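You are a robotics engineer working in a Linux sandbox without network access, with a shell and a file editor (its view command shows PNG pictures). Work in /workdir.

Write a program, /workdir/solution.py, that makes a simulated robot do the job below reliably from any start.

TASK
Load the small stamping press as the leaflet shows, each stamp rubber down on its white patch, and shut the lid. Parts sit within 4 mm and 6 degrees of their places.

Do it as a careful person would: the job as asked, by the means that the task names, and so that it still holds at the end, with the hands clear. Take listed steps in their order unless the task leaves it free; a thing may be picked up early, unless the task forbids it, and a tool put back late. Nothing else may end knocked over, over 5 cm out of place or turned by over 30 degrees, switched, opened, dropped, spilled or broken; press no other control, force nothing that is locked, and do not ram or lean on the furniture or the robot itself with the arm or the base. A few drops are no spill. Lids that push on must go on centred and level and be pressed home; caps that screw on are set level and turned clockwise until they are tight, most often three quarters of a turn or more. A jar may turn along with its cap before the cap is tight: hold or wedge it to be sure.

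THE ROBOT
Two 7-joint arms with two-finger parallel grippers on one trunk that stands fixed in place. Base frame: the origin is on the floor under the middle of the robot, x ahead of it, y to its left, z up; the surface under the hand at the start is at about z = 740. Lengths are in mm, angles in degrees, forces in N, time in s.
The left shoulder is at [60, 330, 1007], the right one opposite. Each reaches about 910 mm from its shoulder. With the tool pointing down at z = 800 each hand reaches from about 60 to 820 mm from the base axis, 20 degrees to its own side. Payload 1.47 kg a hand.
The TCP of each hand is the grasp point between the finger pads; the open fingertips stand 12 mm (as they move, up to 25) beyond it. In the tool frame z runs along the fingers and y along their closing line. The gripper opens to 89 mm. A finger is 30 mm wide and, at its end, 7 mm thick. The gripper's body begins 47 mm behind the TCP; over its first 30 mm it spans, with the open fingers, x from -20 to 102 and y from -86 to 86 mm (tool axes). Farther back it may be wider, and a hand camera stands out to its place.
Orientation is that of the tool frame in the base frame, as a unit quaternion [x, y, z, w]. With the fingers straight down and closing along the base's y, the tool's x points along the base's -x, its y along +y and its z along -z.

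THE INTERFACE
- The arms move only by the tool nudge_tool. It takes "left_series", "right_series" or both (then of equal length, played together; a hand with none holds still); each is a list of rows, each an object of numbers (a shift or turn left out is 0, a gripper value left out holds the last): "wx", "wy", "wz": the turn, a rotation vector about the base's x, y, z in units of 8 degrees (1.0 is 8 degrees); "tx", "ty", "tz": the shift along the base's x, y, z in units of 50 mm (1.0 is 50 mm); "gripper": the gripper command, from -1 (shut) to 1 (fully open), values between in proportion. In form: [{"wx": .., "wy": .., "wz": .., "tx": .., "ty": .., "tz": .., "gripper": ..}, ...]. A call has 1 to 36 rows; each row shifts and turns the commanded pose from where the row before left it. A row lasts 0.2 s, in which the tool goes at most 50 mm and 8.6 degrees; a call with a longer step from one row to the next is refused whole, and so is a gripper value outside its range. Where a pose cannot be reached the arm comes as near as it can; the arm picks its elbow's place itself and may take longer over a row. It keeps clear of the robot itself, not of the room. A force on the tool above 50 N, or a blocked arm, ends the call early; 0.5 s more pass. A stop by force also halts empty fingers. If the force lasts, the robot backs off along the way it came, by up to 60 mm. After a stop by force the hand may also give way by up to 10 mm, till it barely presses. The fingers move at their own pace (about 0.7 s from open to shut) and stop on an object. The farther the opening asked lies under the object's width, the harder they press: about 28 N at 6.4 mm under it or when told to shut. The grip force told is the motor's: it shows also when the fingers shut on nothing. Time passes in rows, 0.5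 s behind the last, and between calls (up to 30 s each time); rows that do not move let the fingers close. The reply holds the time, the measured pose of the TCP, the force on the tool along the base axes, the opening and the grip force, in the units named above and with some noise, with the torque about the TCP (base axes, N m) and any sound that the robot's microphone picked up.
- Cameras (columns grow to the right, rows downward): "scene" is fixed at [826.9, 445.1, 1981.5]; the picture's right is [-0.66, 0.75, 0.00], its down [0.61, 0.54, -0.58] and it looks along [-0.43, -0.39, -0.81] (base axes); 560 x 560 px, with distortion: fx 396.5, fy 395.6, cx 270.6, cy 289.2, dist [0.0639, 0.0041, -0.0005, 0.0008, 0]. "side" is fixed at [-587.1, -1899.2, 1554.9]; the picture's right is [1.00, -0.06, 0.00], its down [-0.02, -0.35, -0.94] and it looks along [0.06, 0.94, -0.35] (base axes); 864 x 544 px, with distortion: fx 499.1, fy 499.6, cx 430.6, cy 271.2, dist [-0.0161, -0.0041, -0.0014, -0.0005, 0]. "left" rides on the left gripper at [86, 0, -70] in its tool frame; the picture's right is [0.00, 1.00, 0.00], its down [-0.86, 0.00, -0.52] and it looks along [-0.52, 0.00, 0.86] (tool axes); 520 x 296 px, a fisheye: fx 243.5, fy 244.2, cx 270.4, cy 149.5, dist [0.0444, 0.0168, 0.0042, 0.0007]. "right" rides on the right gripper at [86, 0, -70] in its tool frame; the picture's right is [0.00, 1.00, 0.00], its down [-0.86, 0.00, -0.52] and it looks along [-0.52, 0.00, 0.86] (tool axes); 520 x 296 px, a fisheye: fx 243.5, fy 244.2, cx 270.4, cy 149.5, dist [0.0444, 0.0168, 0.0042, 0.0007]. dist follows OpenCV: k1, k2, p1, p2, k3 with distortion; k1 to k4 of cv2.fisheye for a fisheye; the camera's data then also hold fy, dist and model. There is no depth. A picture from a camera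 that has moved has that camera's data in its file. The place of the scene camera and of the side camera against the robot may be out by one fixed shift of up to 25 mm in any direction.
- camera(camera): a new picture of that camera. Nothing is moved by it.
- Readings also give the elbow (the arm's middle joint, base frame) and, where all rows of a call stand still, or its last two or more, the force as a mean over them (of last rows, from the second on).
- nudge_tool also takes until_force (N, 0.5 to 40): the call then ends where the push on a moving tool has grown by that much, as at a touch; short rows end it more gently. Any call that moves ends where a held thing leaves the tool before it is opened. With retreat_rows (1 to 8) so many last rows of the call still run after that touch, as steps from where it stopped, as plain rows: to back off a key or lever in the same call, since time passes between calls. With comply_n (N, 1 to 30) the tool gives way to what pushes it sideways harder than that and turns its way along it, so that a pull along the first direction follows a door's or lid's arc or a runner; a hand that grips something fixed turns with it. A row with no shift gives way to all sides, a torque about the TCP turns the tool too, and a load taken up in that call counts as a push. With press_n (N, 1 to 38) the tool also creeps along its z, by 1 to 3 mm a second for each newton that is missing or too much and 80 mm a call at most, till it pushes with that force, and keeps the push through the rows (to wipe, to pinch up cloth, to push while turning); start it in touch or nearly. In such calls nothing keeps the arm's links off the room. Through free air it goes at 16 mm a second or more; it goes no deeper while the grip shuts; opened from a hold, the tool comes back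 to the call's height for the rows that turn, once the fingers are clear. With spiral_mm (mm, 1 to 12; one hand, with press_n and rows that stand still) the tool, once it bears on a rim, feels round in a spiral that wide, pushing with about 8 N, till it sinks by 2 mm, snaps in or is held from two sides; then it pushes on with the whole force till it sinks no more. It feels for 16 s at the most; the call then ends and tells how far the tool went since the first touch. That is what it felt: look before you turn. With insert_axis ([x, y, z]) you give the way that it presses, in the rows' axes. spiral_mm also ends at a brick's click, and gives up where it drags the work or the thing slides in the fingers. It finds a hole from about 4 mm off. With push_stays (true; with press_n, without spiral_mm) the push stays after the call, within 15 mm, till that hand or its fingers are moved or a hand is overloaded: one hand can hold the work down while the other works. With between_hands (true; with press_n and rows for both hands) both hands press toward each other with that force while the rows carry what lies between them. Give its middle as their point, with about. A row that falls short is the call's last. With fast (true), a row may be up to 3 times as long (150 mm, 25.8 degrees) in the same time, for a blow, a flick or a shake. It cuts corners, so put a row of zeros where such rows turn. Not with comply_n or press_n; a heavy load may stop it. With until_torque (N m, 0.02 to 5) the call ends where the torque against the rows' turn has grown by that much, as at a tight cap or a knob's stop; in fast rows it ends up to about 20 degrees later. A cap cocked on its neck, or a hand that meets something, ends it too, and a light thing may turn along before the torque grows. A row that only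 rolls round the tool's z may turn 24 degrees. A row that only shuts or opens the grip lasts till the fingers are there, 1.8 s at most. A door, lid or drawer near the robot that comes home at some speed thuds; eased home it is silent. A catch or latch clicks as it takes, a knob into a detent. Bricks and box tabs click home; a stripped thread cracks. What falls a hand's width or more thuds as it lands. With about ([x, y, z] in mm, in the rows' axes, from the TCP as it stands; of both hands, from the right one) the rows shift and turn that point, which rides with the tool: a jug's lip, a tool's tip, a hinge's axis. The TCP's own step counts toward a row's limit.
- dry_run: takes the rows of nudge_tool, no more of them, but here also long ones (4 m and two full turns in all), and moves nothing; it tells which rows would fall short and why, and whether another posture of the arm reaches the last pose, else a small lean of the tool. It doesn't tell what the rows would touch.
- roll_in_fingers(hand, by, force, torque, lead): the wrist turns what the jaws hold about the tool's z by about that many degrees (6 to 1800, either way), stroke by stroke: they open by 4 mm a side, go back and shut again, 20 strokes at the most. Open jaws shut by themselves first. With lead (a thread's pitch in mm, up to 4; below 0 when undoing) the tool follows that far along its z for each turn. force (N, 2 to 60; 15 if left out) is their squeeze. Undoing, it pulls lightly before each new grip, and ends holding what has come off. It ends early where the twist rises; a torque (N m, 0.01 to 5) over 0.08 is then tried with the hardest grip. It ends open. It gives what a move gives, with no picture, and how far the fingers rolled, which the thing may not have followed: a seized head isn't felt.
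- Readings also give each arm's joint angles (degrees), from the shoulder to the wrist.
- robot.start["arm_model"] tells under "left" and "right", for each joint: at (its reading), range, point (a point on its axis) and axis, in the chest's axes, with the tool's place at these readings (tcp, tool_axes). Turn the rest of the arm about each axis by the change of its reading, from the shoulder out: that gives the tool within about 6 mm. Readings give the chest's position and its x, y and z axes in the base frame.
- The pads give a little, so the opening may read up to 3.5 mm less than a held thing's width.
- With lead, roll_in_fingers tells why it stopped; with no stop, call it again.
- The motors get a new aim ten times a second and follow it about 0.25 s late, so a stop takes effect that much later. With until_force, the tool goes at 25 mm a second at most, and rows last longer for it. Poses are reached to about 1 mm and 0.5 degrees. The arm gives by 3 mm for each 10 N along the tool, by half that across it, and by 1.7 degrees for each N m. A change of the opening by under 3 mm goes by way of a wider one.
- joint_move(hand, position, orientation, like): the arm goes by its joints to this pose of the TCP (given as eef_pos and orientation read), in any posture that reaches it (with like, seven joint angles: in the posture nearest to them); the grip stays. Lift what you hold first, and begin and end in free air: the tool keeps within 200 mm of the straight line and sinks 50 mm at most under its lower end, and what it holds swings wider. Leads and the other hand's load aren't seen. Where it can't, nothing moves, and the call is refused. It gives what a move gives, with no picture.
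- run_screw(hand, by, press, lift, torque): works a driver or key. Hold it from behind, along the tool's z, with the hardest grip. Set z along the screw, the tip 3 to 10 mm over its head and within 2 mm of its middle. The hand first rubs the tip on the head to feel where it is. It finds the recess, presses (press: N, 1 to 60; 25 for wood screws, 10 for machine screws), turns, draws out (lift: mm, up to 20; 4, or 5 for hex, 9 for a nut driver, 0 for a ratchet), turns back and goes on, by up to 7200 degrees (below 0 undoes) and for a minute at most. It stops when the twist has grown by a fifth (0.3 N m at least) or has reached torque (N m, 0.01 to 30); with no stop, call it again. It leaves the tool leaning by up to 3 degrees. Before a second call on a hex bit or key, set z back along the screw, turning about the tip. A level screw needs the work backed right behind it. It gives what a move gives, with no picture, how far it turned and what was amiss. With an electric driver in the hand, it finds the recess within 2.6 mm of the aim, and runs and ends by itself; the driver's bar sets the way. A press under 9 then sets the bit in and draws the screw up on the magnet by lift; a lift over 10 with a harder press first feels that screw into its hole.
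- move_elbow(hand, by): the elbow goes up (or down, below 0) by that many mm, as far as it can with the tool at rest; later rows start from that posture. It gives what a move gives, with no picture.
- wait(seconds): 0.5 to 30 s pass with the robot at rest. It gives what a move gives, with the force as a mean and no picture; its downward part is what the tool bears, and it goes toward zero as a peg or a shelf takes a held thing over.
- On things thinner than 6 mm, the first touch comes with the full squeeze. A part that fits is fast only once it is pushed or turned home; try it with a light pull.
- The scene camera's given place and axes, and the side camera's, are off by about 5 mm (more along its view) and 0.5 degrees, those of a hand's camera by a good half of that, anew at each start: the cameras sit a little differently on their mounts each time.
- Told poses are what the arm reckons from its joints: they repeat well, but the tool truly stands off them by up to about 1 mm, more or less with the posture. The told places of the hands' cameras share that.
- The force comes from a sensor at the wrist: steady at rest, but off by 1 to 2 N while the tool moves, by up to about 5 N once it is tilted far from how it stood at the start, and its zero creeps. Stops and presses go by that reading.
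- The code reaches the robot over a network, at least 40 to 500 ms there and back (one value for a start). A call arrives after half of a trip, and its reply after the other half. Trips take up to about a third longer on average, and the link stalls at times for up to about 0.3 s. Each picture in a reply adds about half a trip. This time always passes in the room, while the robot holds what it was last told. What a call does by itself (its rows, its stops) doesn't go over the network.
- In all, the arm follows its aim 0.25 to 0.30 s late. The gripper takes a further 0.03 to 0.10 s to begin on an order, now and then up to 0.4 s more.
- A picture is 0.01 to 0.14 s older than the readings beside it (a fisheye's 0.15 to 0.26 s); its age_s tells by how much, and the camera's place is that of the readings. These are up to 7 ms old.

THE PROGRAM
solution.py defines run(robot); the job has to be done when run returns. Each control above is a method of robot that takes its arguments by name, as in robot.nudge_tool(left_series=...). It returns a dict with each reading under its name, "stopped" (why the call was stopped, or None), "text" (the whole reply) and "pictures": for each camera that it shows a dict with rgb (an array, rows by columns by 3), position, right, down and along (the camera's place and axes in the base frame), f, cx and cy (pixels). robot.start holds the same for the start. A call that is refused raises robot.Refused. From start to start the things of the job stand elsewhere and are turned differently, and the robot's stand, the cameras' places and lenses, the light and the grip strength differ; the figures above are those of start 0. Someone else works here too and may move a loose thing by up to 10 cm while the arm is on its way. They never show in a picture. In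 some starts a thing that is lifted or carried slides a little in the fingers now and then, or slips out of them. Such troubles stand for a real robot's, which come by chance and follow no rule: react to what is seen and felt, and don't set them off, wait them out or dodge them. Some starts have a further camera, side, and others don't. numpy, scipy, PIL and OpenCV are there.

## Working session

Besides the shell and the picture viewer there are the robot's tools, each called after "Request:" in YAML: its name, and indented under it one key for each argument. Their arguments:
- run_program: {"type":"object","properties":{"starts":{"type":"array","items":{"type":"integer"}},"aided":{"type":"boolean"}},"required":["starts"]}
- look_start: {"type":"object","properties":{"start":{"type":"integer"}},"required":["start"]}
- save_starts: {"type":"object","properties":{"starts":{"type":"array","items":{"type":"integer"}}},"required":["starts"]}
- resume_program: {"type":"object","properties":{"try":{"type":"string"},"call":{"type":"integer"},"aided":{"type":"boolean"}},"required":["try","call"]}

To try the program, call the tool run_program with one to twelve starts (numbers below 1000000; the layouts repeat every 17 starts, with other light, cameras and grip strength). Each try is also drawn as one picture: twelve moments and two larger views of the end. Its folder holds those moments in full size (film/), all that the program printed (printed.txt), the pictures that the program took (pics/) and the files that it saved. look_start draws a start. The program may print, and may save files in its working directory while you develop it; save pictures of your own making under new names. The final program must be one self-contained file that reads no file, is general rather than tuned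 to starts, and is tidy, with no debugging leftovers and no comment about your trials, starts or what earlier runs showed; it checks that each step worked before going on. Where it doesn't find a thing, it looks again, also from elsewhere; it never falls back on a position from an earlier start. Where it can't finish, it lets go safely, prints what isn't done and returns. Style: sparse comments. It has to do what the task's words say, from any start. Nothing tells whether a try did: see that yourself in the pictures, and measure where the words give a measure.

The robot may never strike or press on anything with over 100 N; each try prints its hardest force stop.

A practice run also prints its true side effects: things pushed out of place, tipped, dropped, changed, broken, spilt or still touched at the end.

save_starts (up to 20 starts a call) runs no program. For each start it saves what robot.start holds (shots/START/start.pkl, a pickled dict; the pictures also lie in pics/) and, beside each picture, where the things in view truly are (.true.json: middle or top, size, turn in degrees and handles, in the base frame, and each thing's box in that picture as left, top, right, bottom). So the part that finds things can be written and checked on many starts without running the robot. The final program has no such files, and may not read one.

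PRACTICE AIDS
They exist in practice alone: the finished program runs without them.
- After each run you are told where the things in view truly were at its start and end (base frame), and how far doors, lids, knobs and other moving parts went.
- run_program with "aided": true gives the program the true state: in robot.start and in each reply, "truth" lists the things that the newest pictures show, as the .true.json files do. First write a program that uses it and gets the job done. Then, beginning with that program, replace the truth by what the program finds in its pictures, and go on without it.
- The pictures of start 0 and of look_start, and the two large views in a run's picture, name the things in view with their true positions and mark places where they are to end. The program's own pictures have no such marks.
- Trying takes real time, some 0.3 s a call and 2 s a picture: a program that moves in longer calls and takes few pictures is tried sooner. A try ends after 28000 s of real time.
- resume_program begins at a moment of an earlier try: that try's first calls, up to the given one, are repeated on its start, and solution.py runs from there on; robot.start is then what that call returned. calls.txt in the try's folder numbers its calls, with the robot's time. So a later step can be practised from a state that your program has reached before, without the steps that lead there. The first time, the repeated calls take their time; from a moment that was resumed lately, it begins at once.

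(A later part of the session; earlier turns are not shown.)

```bash
cd /workdir; cat dev/p3.py; cat dev/h.py
```

```text
# ---------------------------------------------------------------- the bench and the press

def camera_pose(eye, yaw, pitch):
    """The tool pose whose camera stands at the eye and looks down, toward yaw; pitch turns it further down."""
    R = rot(Z, yaw) @ rot(Y, pitch) @ DOWN
    return Pose(np.asarray(eye, float) - R @ CAMERA_AT, R)


def outward(arm, point, lean):
    """A turn that leans a hand over the point back toward its shoulder."""
    return rot(rot(Z, heading(point - arm.chain.shoulder)) @ Y, -lean)


def overlooks(arm, point, turn, height):
    away = heading(point - arm.chain.shoulder)
    eye = np.r_[point[:2], RIM + height] - rot(Z, away + turn) @ X * 0.3 * height
    return [camera_pose(eye + Z * rise - rot(Z, away) @ X * back, away + turn, 10)
            for rise in (0, 55) for back in (0, 40, 80, 120, 160)]


class Bench:
    """The two arms and what is known of the things around them."""

    def __init__(self, robot):
        state, self.room = dict(robot.start), {}
        self.left, self.right = (Arm(robot, side, state, self.room) for side in ("left", "right"))
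        self.left.other, self.right.other = self.right, self.left
        self.press, self.card, self.lid_angle = None, None, OPEN
        self.overview, self.placed = [], {}

    def arms_for(self, point):
        """The free arms, the handier one first."""
        return sorted((arm for arm in (self.left, self.right) if not arm.busy),
                      key=lambda arm: np.linalg.norm(point - arm.chain.shoulder) + 150 * arm.parked)

    def survey(self):
        views = [self.left.look(), self.right.look()]
        for view in views:
            view.arm.gain = measure_cast(view)
        self.room.update(wall=find_wall(views), leaflet=find_leaflet(views))
        self.room["holder"] = Box(Pose.flat(500, -400, 820), (400, 300, 80))
        try:
            self.left.park()
        except Trouble:
            self.right.park()
        for x, y, yaw in ((600, -170, -90), (600, -370, -90), (600, -600, 90), (580, 150, 90), (560, 400, -90)):
            arm = self.left if y > 0 else self.right
            if arm.reach(*(camera_pose((x - back, y, 1110 - y / 20), yaw, 12) for back in (0, 40, 80))):
                self.overview.append(arm.look())
        views += self.overview
        self.room["leaflet"] = find_leaflet(views)
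        if self.room["leaflet"] is None:
            raise Trouble("the leaflet is not to be seen")
        self.set_press(find_press(views))
        self.calibrate(self.left)
        self.calibrate(self.right)
        self.room["tray"] = find_tray([view for view in views if view.arm is self.left])

    def set_press(self, pose):
        if pose is None:
            raise Trouble("the press is not to be seen")
        before, self.press = self.press, Pose.flat(*pose.p[:2], 0, pose.yaw)
        for part in self.placed.values():
            part.pose = self.press @ before.inv @ part.pose
        self.room["press"] = Box(self.press @ Pose.flat(5, 0, 745), (97, 116, 20))
        self.room["lid"] = self.lid_boxes(self.lid_angle)[0]

    def lid_frame(self, angle):
        return self.press @ Pose(HINGE, rot(Y, angle))

    def lid_boxes(self, angle):
        """The lid's plate and its tab."""
        frame = self.lid_frame(angle)
        return Box(frame @ Pose.flat(-93, 0, 2), (94, 115, 2.5)), Box(frame @ Pose.flat(*TAB), TAB_HALF)

    def calibrate(self, arm):
        """Finds how the hand's camera sits from pictures of the press taken all round."""
        for _ in range(3):
            views = [arm.look() for turn, height in ((55, 200), (140, 270), (220, 200), (305, 270))
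                     if arm.reach(*overlooks(arm, self.press.p, turn, height))]
            pose, arm.mount = find_press(views), np.zeros(6)
            if pose is not None and len(views) > 2:
                pose, share = fit_marks(views, Pose.flat(*pose.p[:2], 0, pose.yaw), press_marks,
                                        (20, 20, 0, 0, 0, 5), (12, 8, 4, 2, 2), calibrate=True)
                self.set_press(pose)
                if share > 0.8:
                    return
        raise Trouble(f"the {arm.side} camera gets no steady view of the press")

    def print_marks(self, view, card, reach):
        """The stamps that are in their places and the white patches that are still free."""
        found = []
        for place in PLACES:
            part = self.placed.get(place)
            if place.kind is not MAGNET:
                where = (self.press @ self.card).inv @ part.pose if part else place.pose
                marks = place.kind.marks if part else place.kind.patch_marks
                found += [(where @ points, *rest) for points, *rest in marks(view, card @ where, reach)]
        return found

    def all_marks(self, view, press, reach):
        inside = self.print_marks(view, press @ self.card, reach) if self.card else []
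        return press_marks(view, press, reach) + [(self.card @ points, *rest) for points, *rest in inside]

    def track_press(self, view):
        """Updates the press's pose and the camera's height from one picture; tells whether it could."""
        for fresh, marks in itertools.product((False, True), (self.all_marks, press_marks)):
            pose = find_press([view]) if fresh else self.press
            if pose is not None:
                pose, share = fit_marks([view], Pose.flat(*pose.p[:2], 0, pose.yaw), marks,
                                        (10, 10, 1.5, 0, 0, 4), (10, 6, 3, 2) if fresh else (6, 3, 2))
                TRACE("track", view.arm, fresh, share, *self.press.gap(pose))
                if share > (0.7 if fresh else 0.45 + 0.05 * self.press.gap(pose)[0]):
                    view.told += -Z * pose.p[2]
                    self.set_press(pose)
                    return True
        return False

    def look_over(self, point, turn, height):
        for arm in self.arms_for(point):
            if arm.reach(*overlooks(arm, point, turn, height)):
                return arm.look()
        return None

    def press_views(self):
        for turn, height in ((180, 220), (100, 200), (260, 240), (140, 340), (20, 300)):
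            view = self.look_over(self.press.p, turn, height)
            if view is not None and self.track_press(view):
                yield view

    def see_press(self):
        for view in self.press_views():
            return view
        raise Trouble("the press is not to be seen")

    def see_card(self):
        """Measures the card in the press by its white patches."""
        self.card = None
        for view in self.press_views():
            for shift in sorted(itertools.product(range(-20, 61, 10), repeat=2), key=np.linalg.norm):
                pose, share = fit_marks([view], self.press @ (CORNERED + vec(*shift, 0)), self.print_marks,
                                        (10, 10, 0, 0, 0, 6), (10, 6, 3, 2))
                if share > 0.7:
                    self.card = self.press.inv @ pose
                    return self.card
        raise Trouble("the card's print is not to be seen in the press")

    def rest_finger(self, point, height, opening=0):
        """Sets the fingertips down on a point in the press frame. Returns the arm and the height that it felt."""
        point = self.press @ vec(*point[:2], height)
        for sideways, lean, arm, turn in itertools.product((0, 90), (0, 20, 35, 50), self.arms_for(point), (180, 0)):
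            R = outward(arm, point, lean) @ rot(Z, heading(point - arm.chain.shoulder) + turn + sideways) @ DOWN
            tool = Pose(point - R @ lowest_corner(R, opening), R)
            plan = arm.plan([tool + Z * 40, tool], opening)
            if plan and plan[0] < 3:
                arm.grip(opening)
                arm.travel(tool + Z * 40, plan[1])
                if not arm.follow(tool + Z * 12, speed=20, guard=2):
                    arm.touch(-Z * 18, speed=5)
                return arm, height + arm.pose.p[2] - tool.p[2]
        raise Trouble("the fingertips find no way there")

    def feel(self, point, height):
        arm, felt = self.rest_finger(point, height)
        arm.follow(arm.aim + Z * 40)
        TRACE("feel", arm, point, felt - height)
        return felt - height

    def slide(self, point, height, shift, turn=0.0, opening=0):
        """Draws what lies there along under the fingertips."""
        arm, _ = self.rest_finger(point, height, opening)
        tip, R = lowest_corner(arm.aim.R, opening), rot(Z, turn) @ arm.aim.R
        arm.wipe(Pose(arm.aim @ tip + self.press.R @ shift - R @ tip, R), 4.5)
        TRACE("slide", arm, shift, arm.force)
        arm.follow(arm.aim + Z * 40)


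# ---------------------------------------------------------------- the sheets

ENTRY, ROLL = vec(20, 14, 0), 6.0


class Sheets:
    def __init__(self, bench):
        self.bench, self.arm, self.room = bench, bench.right, bench.room
        self.standing, self.holder = [PAD, GRID, CARD], Pose.flat(600, -320, SLOT, 90)
        for sheet in self.standing:
            if self.spot([view for view in bench.overview if view.arm is self.arm], sheet):
                break

    def load(self, sheet):
        """A sheet that slips and is not back in its holder is looked for on the press."""
        pose = self.see(sheet)
        if pose is None:
            raise Trouble(f"{sheet.name} is not to be seen in its holder")
        for attempt in range(4):
            box = self.room.pop(sheet)
            try:
                self.lay(sheet, *self.take(sheet, pose))
                break
            except Miss:
                TRACE("miss", self.arm, str(sys.exc_info()[1]))
                if attempt == 3:
                    raise
            self.room[sheet] = box
            pose = self.see(sheet)
            if pose is None:
                del self.room[sheet]
                break
        self.standing.remove(sheet)
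        if sheet is CARD:
            self.corner_card()
        else:
            self.seat(sheet)

    def spot(self, views, sheet):
        """One sheet tells where the holder and the other sheets stand."""
        pose = find_sheet(views, sheet, views[1].camera().p) if len(views) > 2 else None
        if pose is not None:
            front = pose.R[:, 2] * np.sign(pose.R[1, 2])
            self.holder = Pose.flat(*(pose.p - front * sheet.slot)[:2], SLOT, heading(front))
            self.room["holder"] = Box(self.holder + Z * 10, (58, 108, 17))
            for other in self.standing:
                middle = self.holder @ Pose.flat(other.slot, 0, other.half[0])
                self.room[other] = Box(middle, np.add(other.half[::-1], 2))
        return pose

    def see(self, sheet):
        """Looks at the sheet's upper edge from the front, from above and from behind."""
        asides = [(0, 250), (80, 230), (-80, 230), (160, 250), (-160, 250), (0, 210)]
        aside, height = 0, 190
        for _ in range(10):
            top, front = self.holder @ vec(sheet.slot + aside, 0, 2 * sheet.half[0]), self.holder.R[:, 0]
            views = [self.arm.look() for ahead in (0.55, 0.0, -0.45)
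                     if self.arm.reach(*(camera_pose(top + (front * ahead + Z) * (height - back / 4) - X * back,
                                                     heading(-front * sense), 20 - 36 * ahead * sense)
                                         for sense in (1, -1) for back in (0, 40, 80, 120)))]
            pose = self.spot(views, sheet)
            if pose is not None and np.linalg.norm((pose.p - top)[:2]) < 25:
                return pose
            if pose is None and not asides:
                break
            aside, height = asides.pop(0) if pose is None else (0, 190)
        return None

    def leaning(self, sheet, turn, angle, offset, roll=0.0):
        """The sheet with its lowest corner that far from a corner of the well, raised by the angle about its foot."""
        corner = Pose(np.r_[-WELL, sheet.rest] + offset, rot(X, roll) @ rot(Y, -angle))
        return self.bench.press @ Pose.flat(0, 0, 0, turn) @ corner @ Pose.flat(*sheet.half)

    def ladder(self, sheet, turn, lean, grip, offset):
        """Tool poses that let the sheet's upper edge down on the lower one of the opened fingers."""
        first = self.leaning(sheet, turn, lean, offset)
        up, across = first.R[:, 0], first.R[:, 2]
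        above = (sheet.rest + 2 if sheet is CARD else RIM + 2 if turn else LID_TOP + 1) + 7 * cos(lean) + 8 * sin(lean)
        last = np.degrees(np.arcsin((above - sheet.rest) / (2 * sheet.half[0])))
        poses = []
        for share in np.linspace(0, 1, 6):
            angle = lean - 10 + share * (last - lean + 10)
            edge = self.leaning(sheet, turn, angle, offset) @ (sheet.half[0], grip.p[1], -sheet.half[2])
            poses.append(Pose(edge + up * (tip_reach(50) - 24 + 16 * share) + across * 25, (first @ grip).R))
        away = poses[-1] + unit(up * (1, 1, 0)) * 16
        return poses + [away, away + Z * 40]

    def plan(self, sheet, pose):
        """Where the reach is short, the sheet is held off its middle or drawn nearer along its slot as it rises."""
        options, nearer = [], pose.R[:, 1] * -np.sign(pose.R[0, 1])
        rise = max([2 * other.half[0] for other in self.standing if other is not sheet] + [45]) + 20
        for aside, back in itertools.product((0, 25, -25, 50, -50), (0, 90)):
            for sense in (1, -1):
                grip = Pose(vec(sheet.half[0] + tip_reach(0) - 26, aside, 0), np.c_[sense * Y, -sense * Z, -X])
                take = [pose @ grip + shift for shift in (Z * 45, 0, Z * 45, Z * rise + nearer * back)]
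                taking = self.arm.plan(take, 24)
                for turn, lean in itertools.product((0,) if sheet is CARD else (0, 180), (50, 60, 70, 78, 86)):
                    lay = [self.leaning(sheet, turn, lean, ENTRY + Z * 60, ROLL) @ grip,
                           self.leaning(sheet, turn, lean, 0) @ grip]
                    laying = taking and self.arm.plan(lay + self.ladder(sheet, turn, lean, grip, 0), 50)
                    if laying:
                        cost = taking[0] + laying[0] + turn / 60 + (lean - 50) / 10 + 2 * (lean > 80)
                        options.append((cost, grip, take, taking[1], turn, lean, laying[1]))
            if options:
                return min(options, key=lambda option: option[0])[1:]
        raise Trouble(f"{sheet.name} cannot be brought to the press")

    def take(self, sheet, pose):
        """Draws the sheet out of its holder and brings it over the press."""
        arm = self.arm
        grip, (above, on, *out), take_q, turn, lean, lay_q = self.plan(sheet, pose)
        arm.grip(24)
        arm.travel(above, take_q)
        arm.trim(above)
        stop = arm.follow(on, speed=25, guard=3)
        if not stop:
            arm.trim(on)
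            arm.grip(0)
        TRACE("pinch", arm, stop)
        if stop or arm.opening < sheet.half[2] or arm.follow(on + Z * 30, speed=25, guard=10):
            arm.grip(24)
            arm.follow(above + Z * 20, speed=25)
            raise Miss(f"the fingers got no hold of {sheet.name}")
        arm.follow(*out, speed=100)
        arm.loaded = arm.opening > sheet.half[2]
        TRACE("out", arm)
        if arm.loaded:
            load = [np.r_[grip.inv @ (vec(x, y, 0) * sheet.half), 10]
                    for x in np.linspace(-1, 1, 5) for y in np.linspace(-1, 1, 7)]
            arm.travel(self.leaning(sheet, turn, lean, ENTRY + Z * 60, ROLL) @ grip, lay_q, load)
            self.bench.track_press(arm.look())
            TRACE("hover", arm)
        self.hold_check(sheet)
        return grip, turn, lean

    def hold_check(self, sheet):
        if self.arm.opening <= sheet.half[2]:
            self.arm.loaded = False
            self.arm.let_go()
            raise Miss(f"{sheet.name} slipped from the fingers")

    def lay(self, sheet, grip, turn, lean):
        """Feels for the well's side, floor and end with the sheet's foot, then lets it down.
        A thin sheet may give way in the fingers unfelt; the picture's measures hold then."""
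        def tool(shift=0.0, roll=0.0):
            return self.leaning(sheet, turn, lean, offset + Z * shift, roll) @ grip

        arm, well = self.arm, self.bench.press.R @ rot(Z, turn)
        offset = ENTRY + Z * (RIM - 7 - sheet.rest)
        arm.follow(tool(28, ROLL), speed=60)
        arm.trim(tool(28, ROLL))
        self.hold_check(sheet)
        calm = arm.force
        if arm.follow(tool(0, ROLL), speed=8, guard=2):
            grip += X * (arm.pose.p[2] - tool(-offset[2], ROLL).p[2]) / sin(lean)
            TRACE("slid", arm, grip.p)
            arm.follow(tool(0, ROLL), speed=10)
        self.hold_check(sheet)
        side = arm.touch(well @ -Y * 2 * ENTRY[1], speed=3, force=1.5)
        TRACE("side", arm, side)
        offset[1] -= 0 if side is None else side - 1.2
        arm.follow(tool(), speed=8, guard=4)
        for _ in range(3):
            pushed = (arm.force - calm) @ well[:, 1]
            TRACE("pushed", arm, pushed)
            if abs(pushed) > 1:
                offset[1] += 0.7 * np.sign(pushed)
                arm.follow(tool(), speed=10)
        depth = arm.touch(-Z * (offset[2] + 10), speed=4, force=3)
        self.hold_check(sheet)
        TRACE("floor", arm, depth and depth - offset[2])
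        offset[2] -= (offset[2] if depth is None else depth) - 1.5
        arm.follow(tool(), speed=10)
        run = arm.touch(well @ -X * 23, speed=3, force=1.5)
        offset -= (23 if run is None else run - 0.5, 0, 1)
        arm.follow(tool(), speed=10)
        arm.grip(50)
        arm.loaded = False
        *rungs, away, up = self.ladder(sheet, turn, lean, grip, offset * (0, 1, 0))
        if not arm.follow(*rungs, speed=25, guard=4):
            arm.touch(well @ -X * (2 + 2 * sheet.half[2]), speed=3, force=1.5)
            TRACE("ladder", arm, run)
            arm.follow(away, up, speed=25, guard=4)
        TRACE("ladder", arm)
        arm.let_go()

    def square_up(self, sheet):
        """Draws a sheet that lies on the rim over the well. Tells whether it saw one."""
        views = [self.bench.look_over(self.bench.press.p, turn, 250) for turn in (180, 100, 260)]
        pose = find_fallen([view for view in views if view], sheet, self.bench.press)
        TRACE("fallen", self.arm, pose and (pose.p, pose.yaw, pose.R[2]))
        if pose is not None:
            point = pose.p * (0.5, 0.5, 1)
            self.bench.slide(point, point[2] + sheet.half[2], (pose.inv @ point - point) * (1, 1, 0), -pose.yaw, 50)
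        return pose is not None

    def seat(self, sheet):
        top = sheet.rest + 2 * sheet.half[2]
        for _ in range(8):
            view = self.bench.see_press()
            dark, seen = view.sample(self.bench.press @ plane((0, 0), WELL - 15, 4, top), 1 - lit_grey(view))
            proud = self.bench.feel(vec(0, 0), top)
            if proud < -3.3 if sheet is PAD else dark[seen].mean() > 0.5:
                raise Trouble(f"{sheet.name} is not in the well")
            if proud < 2.5:
                return
            if proud < 0.7 * (RIM - sheet.rest) or not self.square_up(sheet):
                high = max((X, -X, Y, -Y), key=lambda side: self.bench.feel(side[:2] * (WELL - 25), top))
                self.bench.slide(high[:2] * (WELL - 25), top, -20 * high)
        raise Trouble(f"{sheet.name} does not lie flat in the well")

    def corner_card(self, within=1.2):
        """A card on the rim is first drawn to the middle, and one that lies askew is straightened on one wall."""
        for attempt in range(8):
            card = self.bench.see_card()
            distance, turn = card.gap(CORNERED)
            TRACE("card", self.arm, card.p, card.yaw)
            if distance < within + 0.2 * attempt and abs(turn) < 1 + 0.1 * attempt:
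                return
            on_rim = not self.bench.placed and (np.abs(Box(card, CARD.half).corners()[:, :2]) > WELL + 2.5).any()
            shift = -card.p if on_rim else np.minimum(CORNERED.p - card.p, -0.3) * (1, abs(turn) < 2.5, 0)
            beyond = 4 if on_rim else 6 + min(abs(turn), 8)
            self.bench.slide(card.p, CARD_TOP, shift + unit(shift) * beyond, turn, 50)
        raise Trouble("the card does not stay in the corner")
import sys,pickle,glob,time,types
sys.path.insert(0,'/workdir/dev')
from ut import save,grid,gam
import os
PARTS=[f for f in ('p1','p2a','p2','p2c','p2d','p2e','p3','p3b','p3c') if os.path.exists(f'/workdir/dev/{f}.py')]
exec(compile(''.join(open(f'/workdir/dev/{f}.py').read() for f in PARTS),'/tmp/all.py','exec'))
open('/tmp/all.py','w').write(''.join(open(f'/workdir/dev/{f}.py').read() for f in PARTS))
def TRACE(*a): pass
np.set_printoptions(suppress=True,precision=2,linewidth=200)
def loadrun(d):
    D=pickle.load(open(d+'/log.pkl','rb'))
    arms={s:types.SimpleNamespace(side=s,mount=np.zeros(6),gain=np.ones(3)) for s in ('left','right')}
    views=[]
    for e in D['log']:
        v=View(e['pic'],arms[e['side']],Pose(*e['tool']),e['opening']); v.tag=e['tag']; v.extra=e.get('extra'); v.truth=e['truth']; views.append(v)
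    T={}
    for t in list(D['truth'])+[t for e in D['log'] for t in (e['truth'] or [])]: T.setdefault((t['name'],tuple(t['centre'])),t)
    return arms,views,list(T.values())
def named(T,n): return [t for t in T if n in t['name']]
def true_press(T):
    pr=named(T,'stamping press')[0]; return Pose.flat(*pr['centre'][:2],0,pr['yaw'])@Pose.flat(-3.5,0)
RUNS=[d for d in sorted(glob.glob('/workdir/runs/01[01]_start*')) if os.path.exists(d+'/log.pkl') and os.path.getsize(d+'/log.pkl')>1e6]
def u8(x): return np.clip(x,0,255).astype(np.uint8)
def starts(d,arms):
    out=[]
    for s in ('left','right'):
        import json
        p=json.load(open(f'{d}/pics/000_{s}.json')); p['rgb']=cv2.imread(f'{d}/pics/000_{s}.png')[...,::-1]
        R=np.array([p['right'],p['down'],p['along']]).T@np.array([[0,1,0],[-0.8556,0,-0.5176],[-0.5176,0,0.8556]])
        v=View(p,arms[s],Pose(np.array(p['position'])-R@CAMERA_AT,R),88.8); v.tag='start'; out.append(v); arms[s].gain=measure_cast(v)
    return out
def calibrated(d):
    arms,views,T=loadrun(d); S=starts(d,arms)
    c=find_press(S+[v for v in views if v.tag=='survey'][:2]); P={}
    for s in ('right','left'):
        P[s],q=fit_marks([v for v in views if v.tag in('press','survey') and v.arm.side==s],c,press_marks,(20,20,0,0,0,5),(12,8,4,2,2),True)
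    return arms,views,T,S,P
NAMED=dict(star=STAR,butterfly=BUTTERFLY,daisy=DAISY,greeting=GREETING,leaf=LEAF,heart=HEART)
def tilt(p): return np.degrees(np.arccos(np.clip(p.R[2,2],-1,1)))
def overlay(v,items,c,half=60,s=3):
    u=v.project(c); x,y=int(u[0])-half,int(u[1])-half
    M=np.array([[s,0,-x*s],[0,s,-y*s]],float); im=cv2.warpAffine(gam(u8(v.rgb),.8),M,(2*half*s,2*half*s),flags=cv2.INTER_CUBIC)
    for pts in items:
        for q in v.project(pts): cv2.circle(im,(int(round((q[0]-x)*s)),int(round((q[1]-y)*s))),1,(255,0,0),-1)
    return im
def replay(d):
    arms,views,T=loadrun(d); D=pickle.load(open(d+'/log.pkl','rb'))['log']
    for v,e in zip(views,D):
        v.t=e['t']; v.press=e['press'] and Pose(*e['press']); v.card=e['card'] and Pose(*e['card']); v.arm.mount,v.arm.gain=e['extra']
    return arms,views,T
```

```bash
cd /workdir; cat dev/p2a.py dev/p2.py; cat dev/p2c.py
```

```text
    def ray(self, pixels):
        flat = (np.asarray(pixels, float) - self.centre) / self.focal
        t = r = np.linalg.norm(flat, axis=-1, keepdims=True) + 1e-9
        for _ in range(8):
            t = r / np.polyval(np.r_[self.dist[::-1], 1], t * t)
        return np.concatenate([flat / r * np.sin(t), np.cos(t)], -1) @ self.camera().R.T

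    def onto(self, pixels, height):
        rays, eye = self.ray(pixels), self.camera().p
        return eye + rays * (height - eye[2]) / np.minimum(rays[..., 2:], -1e-3)

    @cached_property
    def clear(self):
        """1 where the picture is not hidden by the hand's own fingers."""
        mask = np.ones(self.rgb.shape[:2], np.uint8)
        inner, tip = self.opening / 2 - 0.5, tip_reach(self.opening) + 1
        for sign in (-1, 1):
            for width, near, far in ((9, tip - 14, tip), (16, tip - 44, tip - 11), (22, tip - 75, tip - 44)):
                grid = np.mgrid[-16:16:3j, inner:inner + width:3j, near:far:4j].reshape(3, -1).T * (1, sign, 1)
                cv2.fillConvexPoly(mask, cv2.convexHull(np.int32(self.project(self.tool @ grid))), 0)
        return cv2.erode(mask, np.ones((3, 3)), borderValue=0).astype(np.float32)

    @cached_property
    def logs(self):
        """Logarithms of the colours, without the camera's cast."""
        return np.log(cv2.GaussianBlur(self.rgb, (0, 0), 0.6) * self.arm.gain + 12).astype(np.float32)

    @cached_property
    def hue(self):
        """Red over green and blue over green."""
        return self.logs[..., ::2] - self.logs[..., 1:2]

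    def read(self, pixels, image):
        """The image's values at the pixels, and which of them can be seen."""
        shape, n = pixels.shape[:-1], pixels.size // 2
        at = np.pad(pixels.reshape(-1, 2), ((0, 1024 - n % 1024), (0, 0))).reshape(-1, 1024, 2).astype(np.float32)
        values, clear = (cv2.remap(layer, at, None, cv2.INTER_LINEAR).reshape(-1, *layer.shape[2:])[:n]
                         for layer in (image, self.clear))
        return values.reshape(shape + image.shape[2:]), clear.reshape(shape) > 0.99

    def sample(self, points, image):
        return self.read(self.project(points), image)


def ramp(value, low, high):
    return np.clip((value - low) / (high - low), 0, 1).astype(np.float32)


def wooden(view):
    return (np.abs(view.hue - (0.18, -0.29)) < (0.1, 0.14)).all(-1).astype(np.float32)


def grey(view):
    return ramp(np.linalg.norm(view.hue - (0.01, -0.04), axis=-1), 0.2, 0.12)


def teal(view):
    return ramp(view.hue[..., 1] - 0.35 * view.hue[..., 0], 0.03, 0.2) * ramp(view.hue[..., 0], -0.1, -0.3)


def red(view):
    return ramp(view.hue[..., 0], 0.3, 0.6) * ramp(view.hue[..., 1], -0.4, -0.25)


def lilac(view):
    return ramp(view.hue.min(-1), 0.0, 0.1)


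def plane(middle, half, step, height):
    """A level grid of points; x runs along the columns and y along the rows."""
    xs, ys = (middle[i] + np.arange(-half[i], half[i] + step / 2, step) for i in (0, 1))
    return np.stack(np.broadcast_arrays(xs, ys[:, None], float(height)), -1)


def blobs(mask):
    labels = ndimage.label(mask)[0]
    return [np.argwhere(labels[box] == i + 1) + (box[0].start, box[1].start)
            for i, box in enumerate(ndimage.find_objects(labels))]


def measure_cast(view):
    """Channel gains that give the table its usual colour."""
    colours, seen = view.sample(plane((520, 0), (280, 550), 8, TABLE), view.rgb)
    r, g, b = colours[seen].T
    wood = np.median(colours[seen][(r > 1.06 * g) & (g > 1.15 * b) & (g > 40)], axis=0)
    return vec(1.21, 1, 0.725) * wood[1] / wood


def nudged(pose, change):
    return pose @ Pose(change[:3], rot(change[3:6], 1))


def line(a, b, outward, spacing):
    """Points along an edge, each with the edge's direction and the way out of the body."""
    a, b = np.asarray(a, float), np.asarray(b, float)
    n = max(3, int(np.linalg.norm(b - a) / spacing))
    points = a + np.outer((np.arange(n) + 1) / (n + 1), b - a)
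    return np.stack(np.broadcast_arrays(points, unit(b - a), unit(outward)), 1)


def outline(half, eye, spacing, middle=(0, 0, 0), without=None):
    """Edges around those faces of a box that the eye sees, less the face whose normal is `without`."""
    half, eye = np.asarray(half, float), eye - middle
    faces = [s * axis for axis in (X, Y, Z) for s in (-1, 1)]
    shown = [eye @ f > np.abs(f) @ half and not np.array_equal(f, without) for f in faces]
    edges = [np.zeros((0, 3, 3))]
    for (f, f_shown), (g, g_shown) in itertools.permutations(zip(faces, shown), 2):
        if f_shown and not g_shown and f @ g == 0:
            centre, run = middle + (f + g) * half, np.cross(f, g) * half
            edges.append(line(centre - run, centre + run, g, spacing))
    return np.concatenate(edges)


def find_edges(view, pose, edges, image, reach, least):
    """Looks across each edge for the step in the image: a fall on the way out, or any change of a colour image.
    Returns the edge points that have one, the pixels found and the picture's normals there."""
    at = view.project(pose @ edges[:, 0])
    along, out = (view.project(pose @ (edges[:, 0] + 0.5 * edges[:, i])) - at for i in (1, 2))
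    along /= np.linalg.norm(along, axis=1, keepdims=True) + 1e-9
    normal = along[:, ::-1] * (1, -1)
    normal *= np.where((normal * out).sum(1) < 0, -1, 1)[:, None]
    offsets = np.arange(-reach - 1.5, reach + 1.6, 0.5)
    pixels = (at[:, None, None] + offsets[:, None, None] * normal[:, None, None]
              + np.arange(-1.5, 2)[:, None] * along[:, None, None])
    values, seen = view.read(pixels, image)
    profile = values.mean(2)
    step = profile[:, :-4] - profile[:, 4:]
    step, offsets = np.linalg.norm(step, axis=2) if step.ndim == 3 else step, offsets[2:-2]
    peak = (step[:, 1:-1] >= step[:, :-2]) & (step[:, 1:-1] > step[:, 2:])
    liking = np.where(peak, step[:, 1:-1], 0) * np.exp(-0.7 * (offsets[1:-1] / reach) ** 2)
    rows, k = np.arange(len(at)), liking.argmax(1) + 1
    before, top, after = (step[rows, k + i] for i in (-1, 0, 1))
    offset = offsets[k] + 0.25 * (before - after) / np.minimum(before - 2 * top + after, -1e-6)
    visible = seen.all((1, 2))
    good = visible & (top > least) & (liking.max(1) > 0)
    return edges[good, 0], (at + offset[:, None] * normal)[good], normal[good], visible.sum()


def fit_marks(views, pose, marks, freedom, reaches, calibrate=False):
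    """Moves the pose until the marks found in the views meet their points. `marks(view, pose, reach)` gives
    results as of find_edges. Returns the pose and the share of the visible marks that agree with it."""
    arm, start, change = views[0].arm, pose, np.zeros(6)
    spread = np.r_[np.maximum(freedom, 1e-3), [2, 2, 3.5, 0.3, 0.3, 0.3] if calibrate else []]
    for reach in reaches:
        found = [(view, *result) for view in views for result in marks(view, pose, reach)]

        def misses(x):
            moved, mount = nudged(start, x), x[6:] if calibrate else None
            return np.concatenate([((view.project(moved @ points, mount) - pixels) * normals).sum(1)
                                   for view, points, pixels, normals, _ in found])

        def residuals(scaled):
            miss = misses(scaled * spread) / max(0.5, reach / 4)
            return np.r_[np.sign(miss) * np.sqrt(np.log1p(miss ** 2)), scaled]

        x = np.r_[change, arm.mount if calibrate else []]
        x = least_squares(residuals, x / spread, max_nfev=12).x * spread
        change, pose = x[:6], nudged(start, x)
        if calibrate:
            arm.mount = x[6:]
    return pose, (np.abs(misses(x)) < 1.2).sum() / max(12, sum(f[-1] for f in found))


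# ---------------------------------------------------------------- finding the press

FRAME, WELL, RIM, FLOOR = vec(91, 115), vec(75, 99), 758.0, 744.0
DOT = vec(-83, -107, RIM)


def spot_dot(view, pose, reach):
    patch = pose @ plane(DOT, (7 + reach, 7 + reach), 0.5, RIM)
    weight, seen = view.sample(patch, red(view))
    if not seen.all() or not 25 < weight.sum() / 4 < 160:
        return np.zeros((0, 3)), np.zeros((0, 2)), np.zeros((0, 2)), 0
    middle = view.project((patch * weight[..., None]).sum((0, 1)) / weight.sum())
    return np.tile(DOT, (12, 1)), np.tile(middle, (12, 1)), np.tile(np.eye(2), (6, 1)), 12


def press_marks(view, pose, reach):
    eye = pose.inv @ view.camera().p
    outer = outline((*FRAME, 8.5), eye, 8, Z * (RIM - 8.5))
    outer = outer[outer[:, 0, 0] < FRAME[0] - 1]
    if reach > 4:
        return [find_edges(view, pose, outer, grey(view), reach, 0.3), spot_dot(view, pose, reach)]
    inner, well = [np.zeros((0, 3, 3))], np.r_[WELL, 0]
    for side in (X, -X, Y, -Y):
        if (side * well - eye) @ side > 0.25 * (eye[2] - RIM):
            middle, run = side * well + Z * RIM, np.cross(Z, side) * well
            inner.append(line(middle - run, middle + run, -side, 8))
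    return [find_edges(view, pose, outer, view.rgb, reach, 14), spot_dot(view, pose, reach),
            find_edges(view, pose, np.concatenate(inner), view.rgb.mean(2), reach, 6)]


def find_press(views):
    """Tries a dark frame in every direction around each red dot."""
    rim, around = (np.concatenate([line((*a, RIM), (*b, RIM), Z, 12)[:, 0] for a, b in zip(c, np.roll(c, 1, 0))])
                   for c in ((FRAME + margin) * [(1, 1), (1, -1), (-1, -1), (-1, 1)] for margin in (-7, 14)))
    turns = np.array([rot(Z, yaw) for yaw in range(0, 360, 2)])
    greys, best = [grey(view) * (view.logs.mean(2) < np.percentile(view.logs, 70)) for view in views], (0.5, None)
    for view in views:
        for blob in blobs(red(view) * view.clear > 0.3):
            dot = view.onto(blob.mean(0)[::-1], RIM)
            if not 3 <= len(blob) < 400 or not 150 < dot[0] < 1000 or abs(dot[1]) > 700:
                continue
            shares = []
            for ring in (rim, around):
                points = dot + (ring - DOT) @ turns.transpose(0, 2, 1)
                values, seen = np.array([v.sample(points, g) for v, g in zip(views, greys)]).swapaxes(0, 1)
                shares.append((values * seen).sum((0, 2)) / np.maximum(seen.sum((0, 2)), 0.7 * len(ring)))
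            score = shares[0] - shares[1]
            if score.max() > best[0]:
                R = turns[score.argmax()]
                best = score.max(), Pose(dot - R @ DOT, R)
    return best[1]


# ---------------------------------------------------------------- finding the sheets in their holder

SLOT = 746.0


@dataclass(frozen=True)
class Sheet:
    """Its frame lies as the press's will: z is the face that ends up, and x points up while it stands in the holder."""
    name: str
    half: tuple
    slot: float
    rest: float
    face: callable
    back: callable


def black(view):
    return ramp(view.logs.mean(2) - np.percentile(view.logs, 70), -0.7, -1.0)


def lit_grey(view):
    return grey(view) * (1 - black(view))


PAD = Sheet("the foam pad", (74, 98, 2), -40, FLOOR, black, black)
GRID = Sheet("the grid sheet", (74, 98, 1), 0, FLOOR + 4, lit_grey, black)
CARD = Sheet("the card", (57, 81, 0.5), 40, FLOOR + 5.5, lilac, grey)


def agreed_steps(maps, yaw, gain=1):
    """Steps from row to row that all level maps show when they are turned by the yaw."""
    steps, seen, turn = [], [], cv2.getRotationMatrix2D((len(maps[0]) // 2,) * 2, yaw, 1)
    for image in (cv2.warpAffine(m, turn, m.shape[:2]) for m in maps):
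        change = np.linalg.norm(cv2.Sobel(cv2.blur(image[..., :3], (5, 1)), -1, 0, 1), axis=2)
        steps.append(cv2.dilate(np.tanh(gain * change), np.ones((3, 1))))
        seen.append(cv2.erode(image[..., 3], np.ones((5, 5))) > 0.99)
    return np.where(np.sum(seen, 0) >= 2, np.where(seen, steps, 1).min(0), 0.5).astype(np.float32)


def upper_edges(views, near, height, length):
    """Straight edges of that length that the views agree on at that height, as poses with z across the edge."""
    step, half, found = 2.0, 150, []
    maps = [np.dstack(view.sample(plane(near, (half * step,) * 2, step, height), view.logs)).astype(np.float32)
            for view in views]
    for yaw in range(-51, 52, 3):
        kernel = np.r_[np.full(12, -0.5 / 24), np.full(int(length / step), step / length), np.full(12, -0.5 / 24)]
        score = cv2.GaussianBlur(cv2.filter2D(agreed_steps(maps, yaw), -1, kernel[None]), (0, 0), 1)
        for row, column in np.argwhere((score > 0.35) & (score == cv2.dilate(score, np.ones((11, 41))))):
            R = rot(Z, yaw)
            middle = np.r_[near[:2], height] + R @ vec(column - half, row - half, 0) * step
            found.append((score[row, column], Pose(middle, R @ np.c_[Z, X, Y])))
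    return sorted(found, key=lambda f: -f[0])[:60]


def find_sheet(views, sheet, near):
    """Needs views of both its sides."""
    half = np.array(sheet.half, float)
    strip = plane((half[0] - 18, 0), (8, half[1] - 10), 4, 0)
    looks = [(view, sheet.face(view), sheet.back(view)) for view in views]

    def likeness(pose):
        shares = {1: [0], -1: [0]}
        for view, face, back in looks:
            sight = unit(view.camera().p - pose @ (X * half[0])) @ pose.R[:, 2]
            values, seen = view.sample(pose @ strip, face if sight > 0 else back)
            if abs(sight) > 0.12 and seen.mean() > 0.4:
                shares[np.sign(sight)].append(values[seen].mean())
        return min(1.0, 2.5 * max(shares[1]), 2.5 * max(shares[-1])) * (max(shares[1]) + max(shares[-1]) + 2) / 4

    def marks(view, pose, reach):
        edges = outline(half, pose.inv @ view.camera().p, 5)
        return [find_edges(view, pose, edges[edges[:, 0, 0] > half[0] - 55], view.rgb, reach, 10)]

    poses = [(score, edge @ Pose(-X * half[0], rot(X, flip)))
             for score, edge in upper_edges(views, near, SLOT + 2 * half[0], 2 * half[1]) for flip in (0, 180)]
    score, pose = max(((score * likeness(pose), pose) for score, pose in poses), key=lambda f: f[0], default=(0, None))
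    if score < 0.3:
        return None
    pose, share = fit_marks(views, pose, marks, (1, 10, 10, 4, 0.5, 0.5), (8, 4, 2, 2))
    return pose if share > 0.55 else None


def find_fallen(views, sheet, press):
    """A sheet that lies on the press, in the press's frame."""
    def marks(view, pose, reach):
        return [find_edges(view, pose, edges, view.rgb, reach, 6)]

    step, half, found = 2.0, 130, []
    edges = outline((*sheet.half[:2], 0), 100 * Z, 5, sheet.half[2] * Z)
    points = press @ plane((0, 0), (half * step,) * 2, step, RIM)
    maps = [np.dstack(view.sample(points, view.logs)).astype(np.float32) for view in views]
    for yaw in range(-48, 49, 3):
        score = 0
        for axis in (0, 1):
            kernel = np.zeros([int(2 * sheet.half[i] / step) + 1 for i in (1 - axis, axis)], np.float32)
            kernel[[0, -1]] = 0.25 / kernel.shape[1]
            agreed = cv2.filter2D(agreed_steps(maps, yaw + 90 * axis, 3), -1, kernel)
            score = score + np.rot90(agreed, -axis)
        for row, column in np.argwhere((score > 0.35) & (score == cv2.dilate(score, np.ones((11, 11))))):
            middle = rot(Z, yaw) @ vec(column - half, row - half, 0) * step
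            found.append((score[row, column], press @ Pose.flat(*middle[:2], RIM, yaw)))
    fits = [fit_marks(views, pose, marks, (10, 10, 6, 5, 5, 4), (8, 4, 2, 2))
            for _, pose in sorted(found, key=lambda f: -f[0])[:8]]
    pose, share = max(fits, key=lambda fit: fit[1], default=(None, 0))
    return press.inv @ pose if share > 0.5 else None


# ---------------------------------------------------------------- finding the stamps and magnets

def ellipse(x, y, a, b, turn=0.0):
    t = np.arange(0, 360, 10)
    return np.c_[a * cos(t), b * sin(t)] @ rot(Z, turn)[:2, :2].T + (x, y)


def bar(x0, y0, x1, y1, width):
    side = unit((y0 - y1, x1 - x0)) * width / 2
    return np.array([(x0, y0) + side, (x1, y1) + side, (x1, y1) - side, (x0, y0) - side])


def mirrored(*points):
    return np.array(list(points) + [(-x, y) for x, y in reversed(points) if x], float)


def paint(shapes, half, fine):
    """Fills polygons given in mm into a mask laid out like plane((0, 0), half, 1 / fine)."""
    mask = np.zeros([int(2 * h * fine) + 1 for h in half[::-1]], np.uint8)
    for shape in shapes:
        cv2.fillPoly(mask, [np.int32((shape + half) * fine * 16)], 1, shift=4)
    return mask


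def contour_edges(mask, half, fine, height, spacing):
    edges = []
    for contour in cv2.findContours(mask, cv2.RETR_LIST, cv2.CHAIN_APPROX_NONE)[0]:
        points = np.c_[contour[:, 0] / fine - half, np.full(len(contour), height)]
        ahead, behind = np.roll(points, -fine // 2, 0) - points, points - np.roll(points, fine // 2, 0)
        for i in range(0, len(points), int(spacing * fine)):
            if len(points) > 2 * fine and unit(ahead[i]) @ unit(behind[i]) > 0.85:
                along = unit(ahead[i] + behind[i])
                edges.append((points[i], along, np.cross(Z, along)))
    return np.array(edges)


class Kind:
    """A small part. Its frame is in its middle, with its top at z = 4 and its picture upright along y."""
    least_match, least_fit, rolls, tip_gap = 0.55, 0.55, (0,), 2.0

    def __init__(self, name, shape, grips, symmetry):
        self.name, self.shape, self.grips, self.symmetry = name, np.asarray(shape, float), grips, symmetry
        self.half = (int(np.linalg.norm(self.shape, axis=1).max()) + 5,) * 2

    def spot(self, view, near, radius, close=False):
        """Matches the part's top in a level cut through `near`. Returns (score, pose) pairs, best first."""
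        step = 1.25 if close else 1.75
        n, size = int(self.half[0] / step), int(radius / step)
        values, seen = view.sample(plane(near, ((n + size) * step,) * 2, step, near[2] + 4), self.features(view))
        values = values.reshape(*seen.shape, -1)
        if not seen.any():
            return []
        values = np.where(seen[..., None], values - values[seen].mean(0), 0).astype(np.float32)
        squares, yaws, scores = (values ** 2).sum(2), np.arange(0, self.symmetry, 7.5), []
        for yaw in yaws:
            turn = cv2.getRotationMatrix2D((8 * self.half[0],) * 2, -yaw, 1 / (8 * step))
            turn[:, 2] += n - 8 * self.half[0]
            weight, *looks = (cv2.warpAffine(layer, turn, (2 * n + 1,) * 2) for layer in self.templates(close))
            weight /= weight.sum()
            mean = cv2.filter2D(values, -1, weight).reshape(values.shape)
            spread = np.maximum(cv2.filter2D(squares, -1, weight) - (mean ** 2).sum(2), 0)[n:-n, n:-n]
            scores.append(np.zeros_like(spread))
            for look in map(np.atleast_3d, looks):
                pattern = look - np.tensordot(weight, look, 2)
                power = np.tensordot(weight, pattern ** 2, 2).sum()
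                match = cv2.matchTemplate(values, pattern * weight[..., None], cv2.TM_CCORR)
                scores[-1] = np.maximum(scores[-1], match / np.sqrt(power * (spread + 0.04 * power)))
        best, which = np.max(scores, 0), np.argmax(scores, 0)
        peaks = (best > self.least_match) & (best == ndimage.maximum_filter(best, int(11 / step) | 1))
        found = [(float(best[r, c]), Pose.flat(*(near + vec(c - size, r - size, 0) * step), yaws[which[r, c]]))
                 for r, c in np.argwhere(peaks) if seen[r + n, c + n]]
        return sorted(found, key=lambda f: -f[0])

    def like(self, pose, other):
        """The pose that looks the same as `pose` and is turned least from `other`."""
        turn = wrap(other.yaw - pose.yaw)
        return pose @ Pose.flat(0, 0, 0, turn - wrap(turn, self.symmetry))

    @staticmethod
    def doubt(views, pose):
        return 0.0


class Stamp(Kind):
    def __init__(self, name, shape, grips, symmetry, colour, ink, white=()):
        super().__init__(f"the {name} stamp", shape, grips, symmetry)
        self.colour = vec(*colour)
        self.body = paint([self.shape], self.half, 8)
        self.ink = paint(ink, self.half, 8) & ~paint(white, self.half, 8)
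        self.edges = [contour_edges(mask, self.half[0], 8, 4, 1.5) for mask in (self.body, self.ink)]
        self.patch = contour_edges(paint([1.06 * self.shape], self.half, 8), self.half[0], 8, -4, 2)

    @staticmethod
    def features(view):
        return np.dstack([view.logs.mean(2), 1.5 * view.hue])

    @cache
    def templates(self, close):
        """The weights, then the stamp's look on wood, on the green mat and, from close by, in a glare."""
        layers = [cv2.dilate(self.body, cv2.getStructuringElement(cv2.MORPH_ELLIPSE, (25, 25)))]
        for ground, pale in [((150, 120, 90), 0), ((60, 80, 65), 0.3)] + [((150, 120, 90), 0.5)] * close:
            blank = np.where(self.body[..., None], vec(215, 212, 200), ground)
            rgb = np.where(self.ink[..., None], self.colour + pale * (blank - self.colour), blank)
            logs = np.log(cv2.GaussianBlur(rgb, (0, 0), 6.25 if close else 8.75) + 12)
            layers.append(np.dstack([logs.mean(2), 1.5 * (logs[..., ::2] - logs[..., 1:2])]))
        return [layer.astype(np.float32) for layer in layers]

    def marks(self, view, pose, reach):
        white = view.rgb.min(2)
        return [find_edges(view, pose, self.edges[0], white, reach, 8),
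                find_edges(view, pose, self.edges[1], -white, reach, 8)]

    def patch_marks(self, view, pose, reach):
        return [find_edges(view, pose, self.patch, -view.hue.min(-1), reach, 0.03)]


class Magnet(Kind):
    least_match, rolls, tip_gap = 0.5, (0, 90, -90), 3.0

    @staticmethod
    def features(view):
        red, _, blue = np.moveaxis(view.rgb * view.arm.gain, 2, 0)
        return (np.maximum(blue - red, 0) / 60).astype(np.float32)

    def spot(self, view, near, radius, close=False):
        """A faint match, as at the edge of the green mat, counts less."""
        face, teal_face = plane((0, 0), (14, 2), 2, 4), self.features(view)
        found = [(score * float(ramp(view.sample(pose @ face, teal_face)[0].mean(), 0, 0.5)), pose)
                 for score, pose in super().spot(view, near, radius, close)]
        return sorted((f for f in found if f[0] > self.least_match), key=lambda f: -f[0])

    @cache
    def templates(self, close):
        body = paint([self.shape * (1, 0.75)], self.half, 8)
        weight = cv2.dilate(body, cv2.getStructuringElement(cv2.MORPH_ELLIPSE, (81, 81)))
        return weight.astype(np.float32), cv2.GaussianBlur(body.astype(np.float32), (0, 0), 12)

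    def marks(self, view, pose, reach):
        """Only the teal face that points up shows clearly."""
        side = np.sign(pose.R[2, 1])
        edges = (outline((19.7, 5.75, 4), Z * 100, 1.5) if abs(pose.R[2, 1]) < 0.7
                 else outline((19.7, 6, 2.3), Y * side * 100, 1.5, Z * 1.5))
        return [find_edges(view, pose, edges, self.features(view), reach, 0.1)]

    @staticmethod
    def doubt(views, pose):
        """How far the upright faces of a magnet on its side differ from teal top and bare metal underside."""
        total = 0.0
        for view in views:
            sight = unit(view.camera().p - pose.p) @ pose.R[:, 2]
            if abs(pose.R[2, 1]) > 0.7 and abs(sight) > 0.15:
                hue, _ = view.sample(pose @ plane((0, 0), (16, 2), 2, 4 * np.sign(sight)), view.hue)
                total += np.sign(sight) * (ramp(hue[..., 0], -0.3, 0.0).mean() - 0.5) * 0.2
        return total


def heart_shape():
    t = np.arange(0, 360, 6)
    return 0.69 * np.c_[16 * sin(t) ** 3, 13 * cos(t) - 5 * cos(2 * t) - 2 * cos(3 * t) - cos(4 * t)] + (0, 1.7)


def star_shape(*radii):
    t = 90 + np.arange(0, 360, 72 // len(radii))
    return np.c_[cos(t), sin(t)] * np.tile(radii, 5)[:, None]


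def thank_you():
    stems = [(-27.2, -4.7, 3), (-22.5, -4.7, 4.7), (-18.6, -4.7, 1.4), (-15.8, -4.4, -1.6), (-12.2, -4.7, 1.2),
             (-8.4, -4.7, 1.9), (-4.5, -4.7, 1.4), (-0.8, -4.7, 4.7), (16.7, -3.6, 0.8), (20.3, -3.6, 0.8),
             (23.7, -4.2, 1.9), (27.7, -4.7, 1.9)]
    strokes = [(-28.5, 1.4, -25, 1.4, 0.9), (-22, 1, -19, 1.4, 1), (-16, 1.3, -12.5, 1.5, 0.9),
               (-16, -1.4, -12, -1.1, 0.8), (-16, -4.4, -12, -4.2, 0.8), (-8, 1, -5, 1.4, 1), (0, -1.6, 3.5, 1.7, 0.9),
               (1.2, -1.2, 4, -4.7, 1.7), (9.6, 1.9, 12.3, -4.2, 1.7), (14.6, 1.9, 11, -6.8, 0.9),
               (17, 1.5, 20, 1.5, 0.9), (17, -4.3, 20, -4.3, 0.9), (24, -4.3, 27, -3.8, 1)]
    return [bar(x, low, x, high, 1.8) for x, low, high in stems] + [bar(*s) for s in strokes]


STAR = Stamp("star", star_shape(16), range(18, 180, 36), 72, (110, 55, 140), [star_shape(14.1, 6.3)])
BUTTERFLY = Stamp("butterfly", mirrored((16.9, 13), (17, 2), (11, -13)), (90,), 360, (55, 90, 165),
                  [ellipse(s * x, y, r, r) for s in (-1, 1) for x, y, r in ((7.4, 4.6, 6.8), (5.6, -4.9, 5.1))])
DAISY = Stamp("daisy", ellipse(0, 0, 20, 20), range(0, 180, 30), 45, (195, 120, 35),
              [ellipse(11.7 * cos(t), 11.7 * sin(t), 6.3, 4.2, t) for t in range(0, 360, 45)] + [ellipse(0, 0, 9, 9)],
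              [np.r_[ellipse(0, 0, 5.6, 5.6)[[*range(36), 0]], ellipse(0, 0, 4.1, 4.1)[[*range(36), 0]]]])
GREETING = Stamp("greeting", mirrored((33, 9), (33, -9)), (90,), 360, (35, 35, 35), thank_you())
LEAF = Stamp("leaf", mirrored((0, 20), (7, 12), (10, 0), (7, -12), (0, -20)), (14, 166), 180, (55, 115, 55),
             [ellipse(0, 0, 7.5, 17.4)], [bar(0, -18, 0, 18, 1), bar(-8, 0, 8, 0, 0.8)])
HEART = Stamp("heart", mirrored((8, 12.5), (13, 6.3), (10.7, -2.8), (0, -12.5)), (90,), 360, (185, 45, 75),
              [heart_shape()])
MAGNET = Magnet("a magnet", mirrored((20, 6), (20, -6)), (90, 0), 180)


def crossing(views, points):
    """Where the lines of sight to the points come nearest each other, and how near."""
    eyes = [view.camera().p for view in views]
    across = [np.eye(3) - np.outer(d, d) for d in (unit(point - eye) for point, eye in zip(points, eyes))]
    middle = np.linalg.solve(sum(across), sum(a @ eye for a, eye in zip(across, eyes)))
    return middle, 2 * np.linalg.norm(across[0] @ (middle - eyes[0]))


def locate(views, kind, guess, radius):
    """The part's full pose from two close views, or None."""
    pairs = []
    for (s, a), (t, b) in itertools.product(*(kind.spot(view, guess.p, radius, True)[:4] for view in views)):
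        top, gap = crossing(views, [a.p + 4 * Z, b.p + 4 * Z])
        if gap < 7 and TABLE - 6 < top[2] < TABLE + 40 and abs(wrap(a.yaw - b.yaw, min(kind.symmetry, 180))) < 25:
            pairs.append((s + t - np.linalg.norm(top - guess.p) / 100, Pose(top - 4 * Z, (a if s > t else b).R)))
    for _, pose in sorted(pairs, key=lambda f: -f[0])[:3]:
        starts = [pose @ Pose(np.zeros(3), rot(Z, turn)) for turn in ((0, 180) if kind is GREETING else (0,))]
        starts += [pose @ Pose(vec(0, np.sign(roll) * 1.5, -2), rot(X, roll)) for roll in kind.rolls if roll]
        freedom = 5, 5, 6, {MAGNET: 1, GREETING: 2.5}.get(kind, 10), 12, 10
        fits = [fit_marks(views, start, kind.marks, freedom, (8, 4, 2, 2)) for start in starts]
        pose, share = max(fits, key=lambda f: f[1] - kind.doubt(views, f[0]))
        if share > kind.least_fit:
            return kind.like(pose, guess), share
    return None
```

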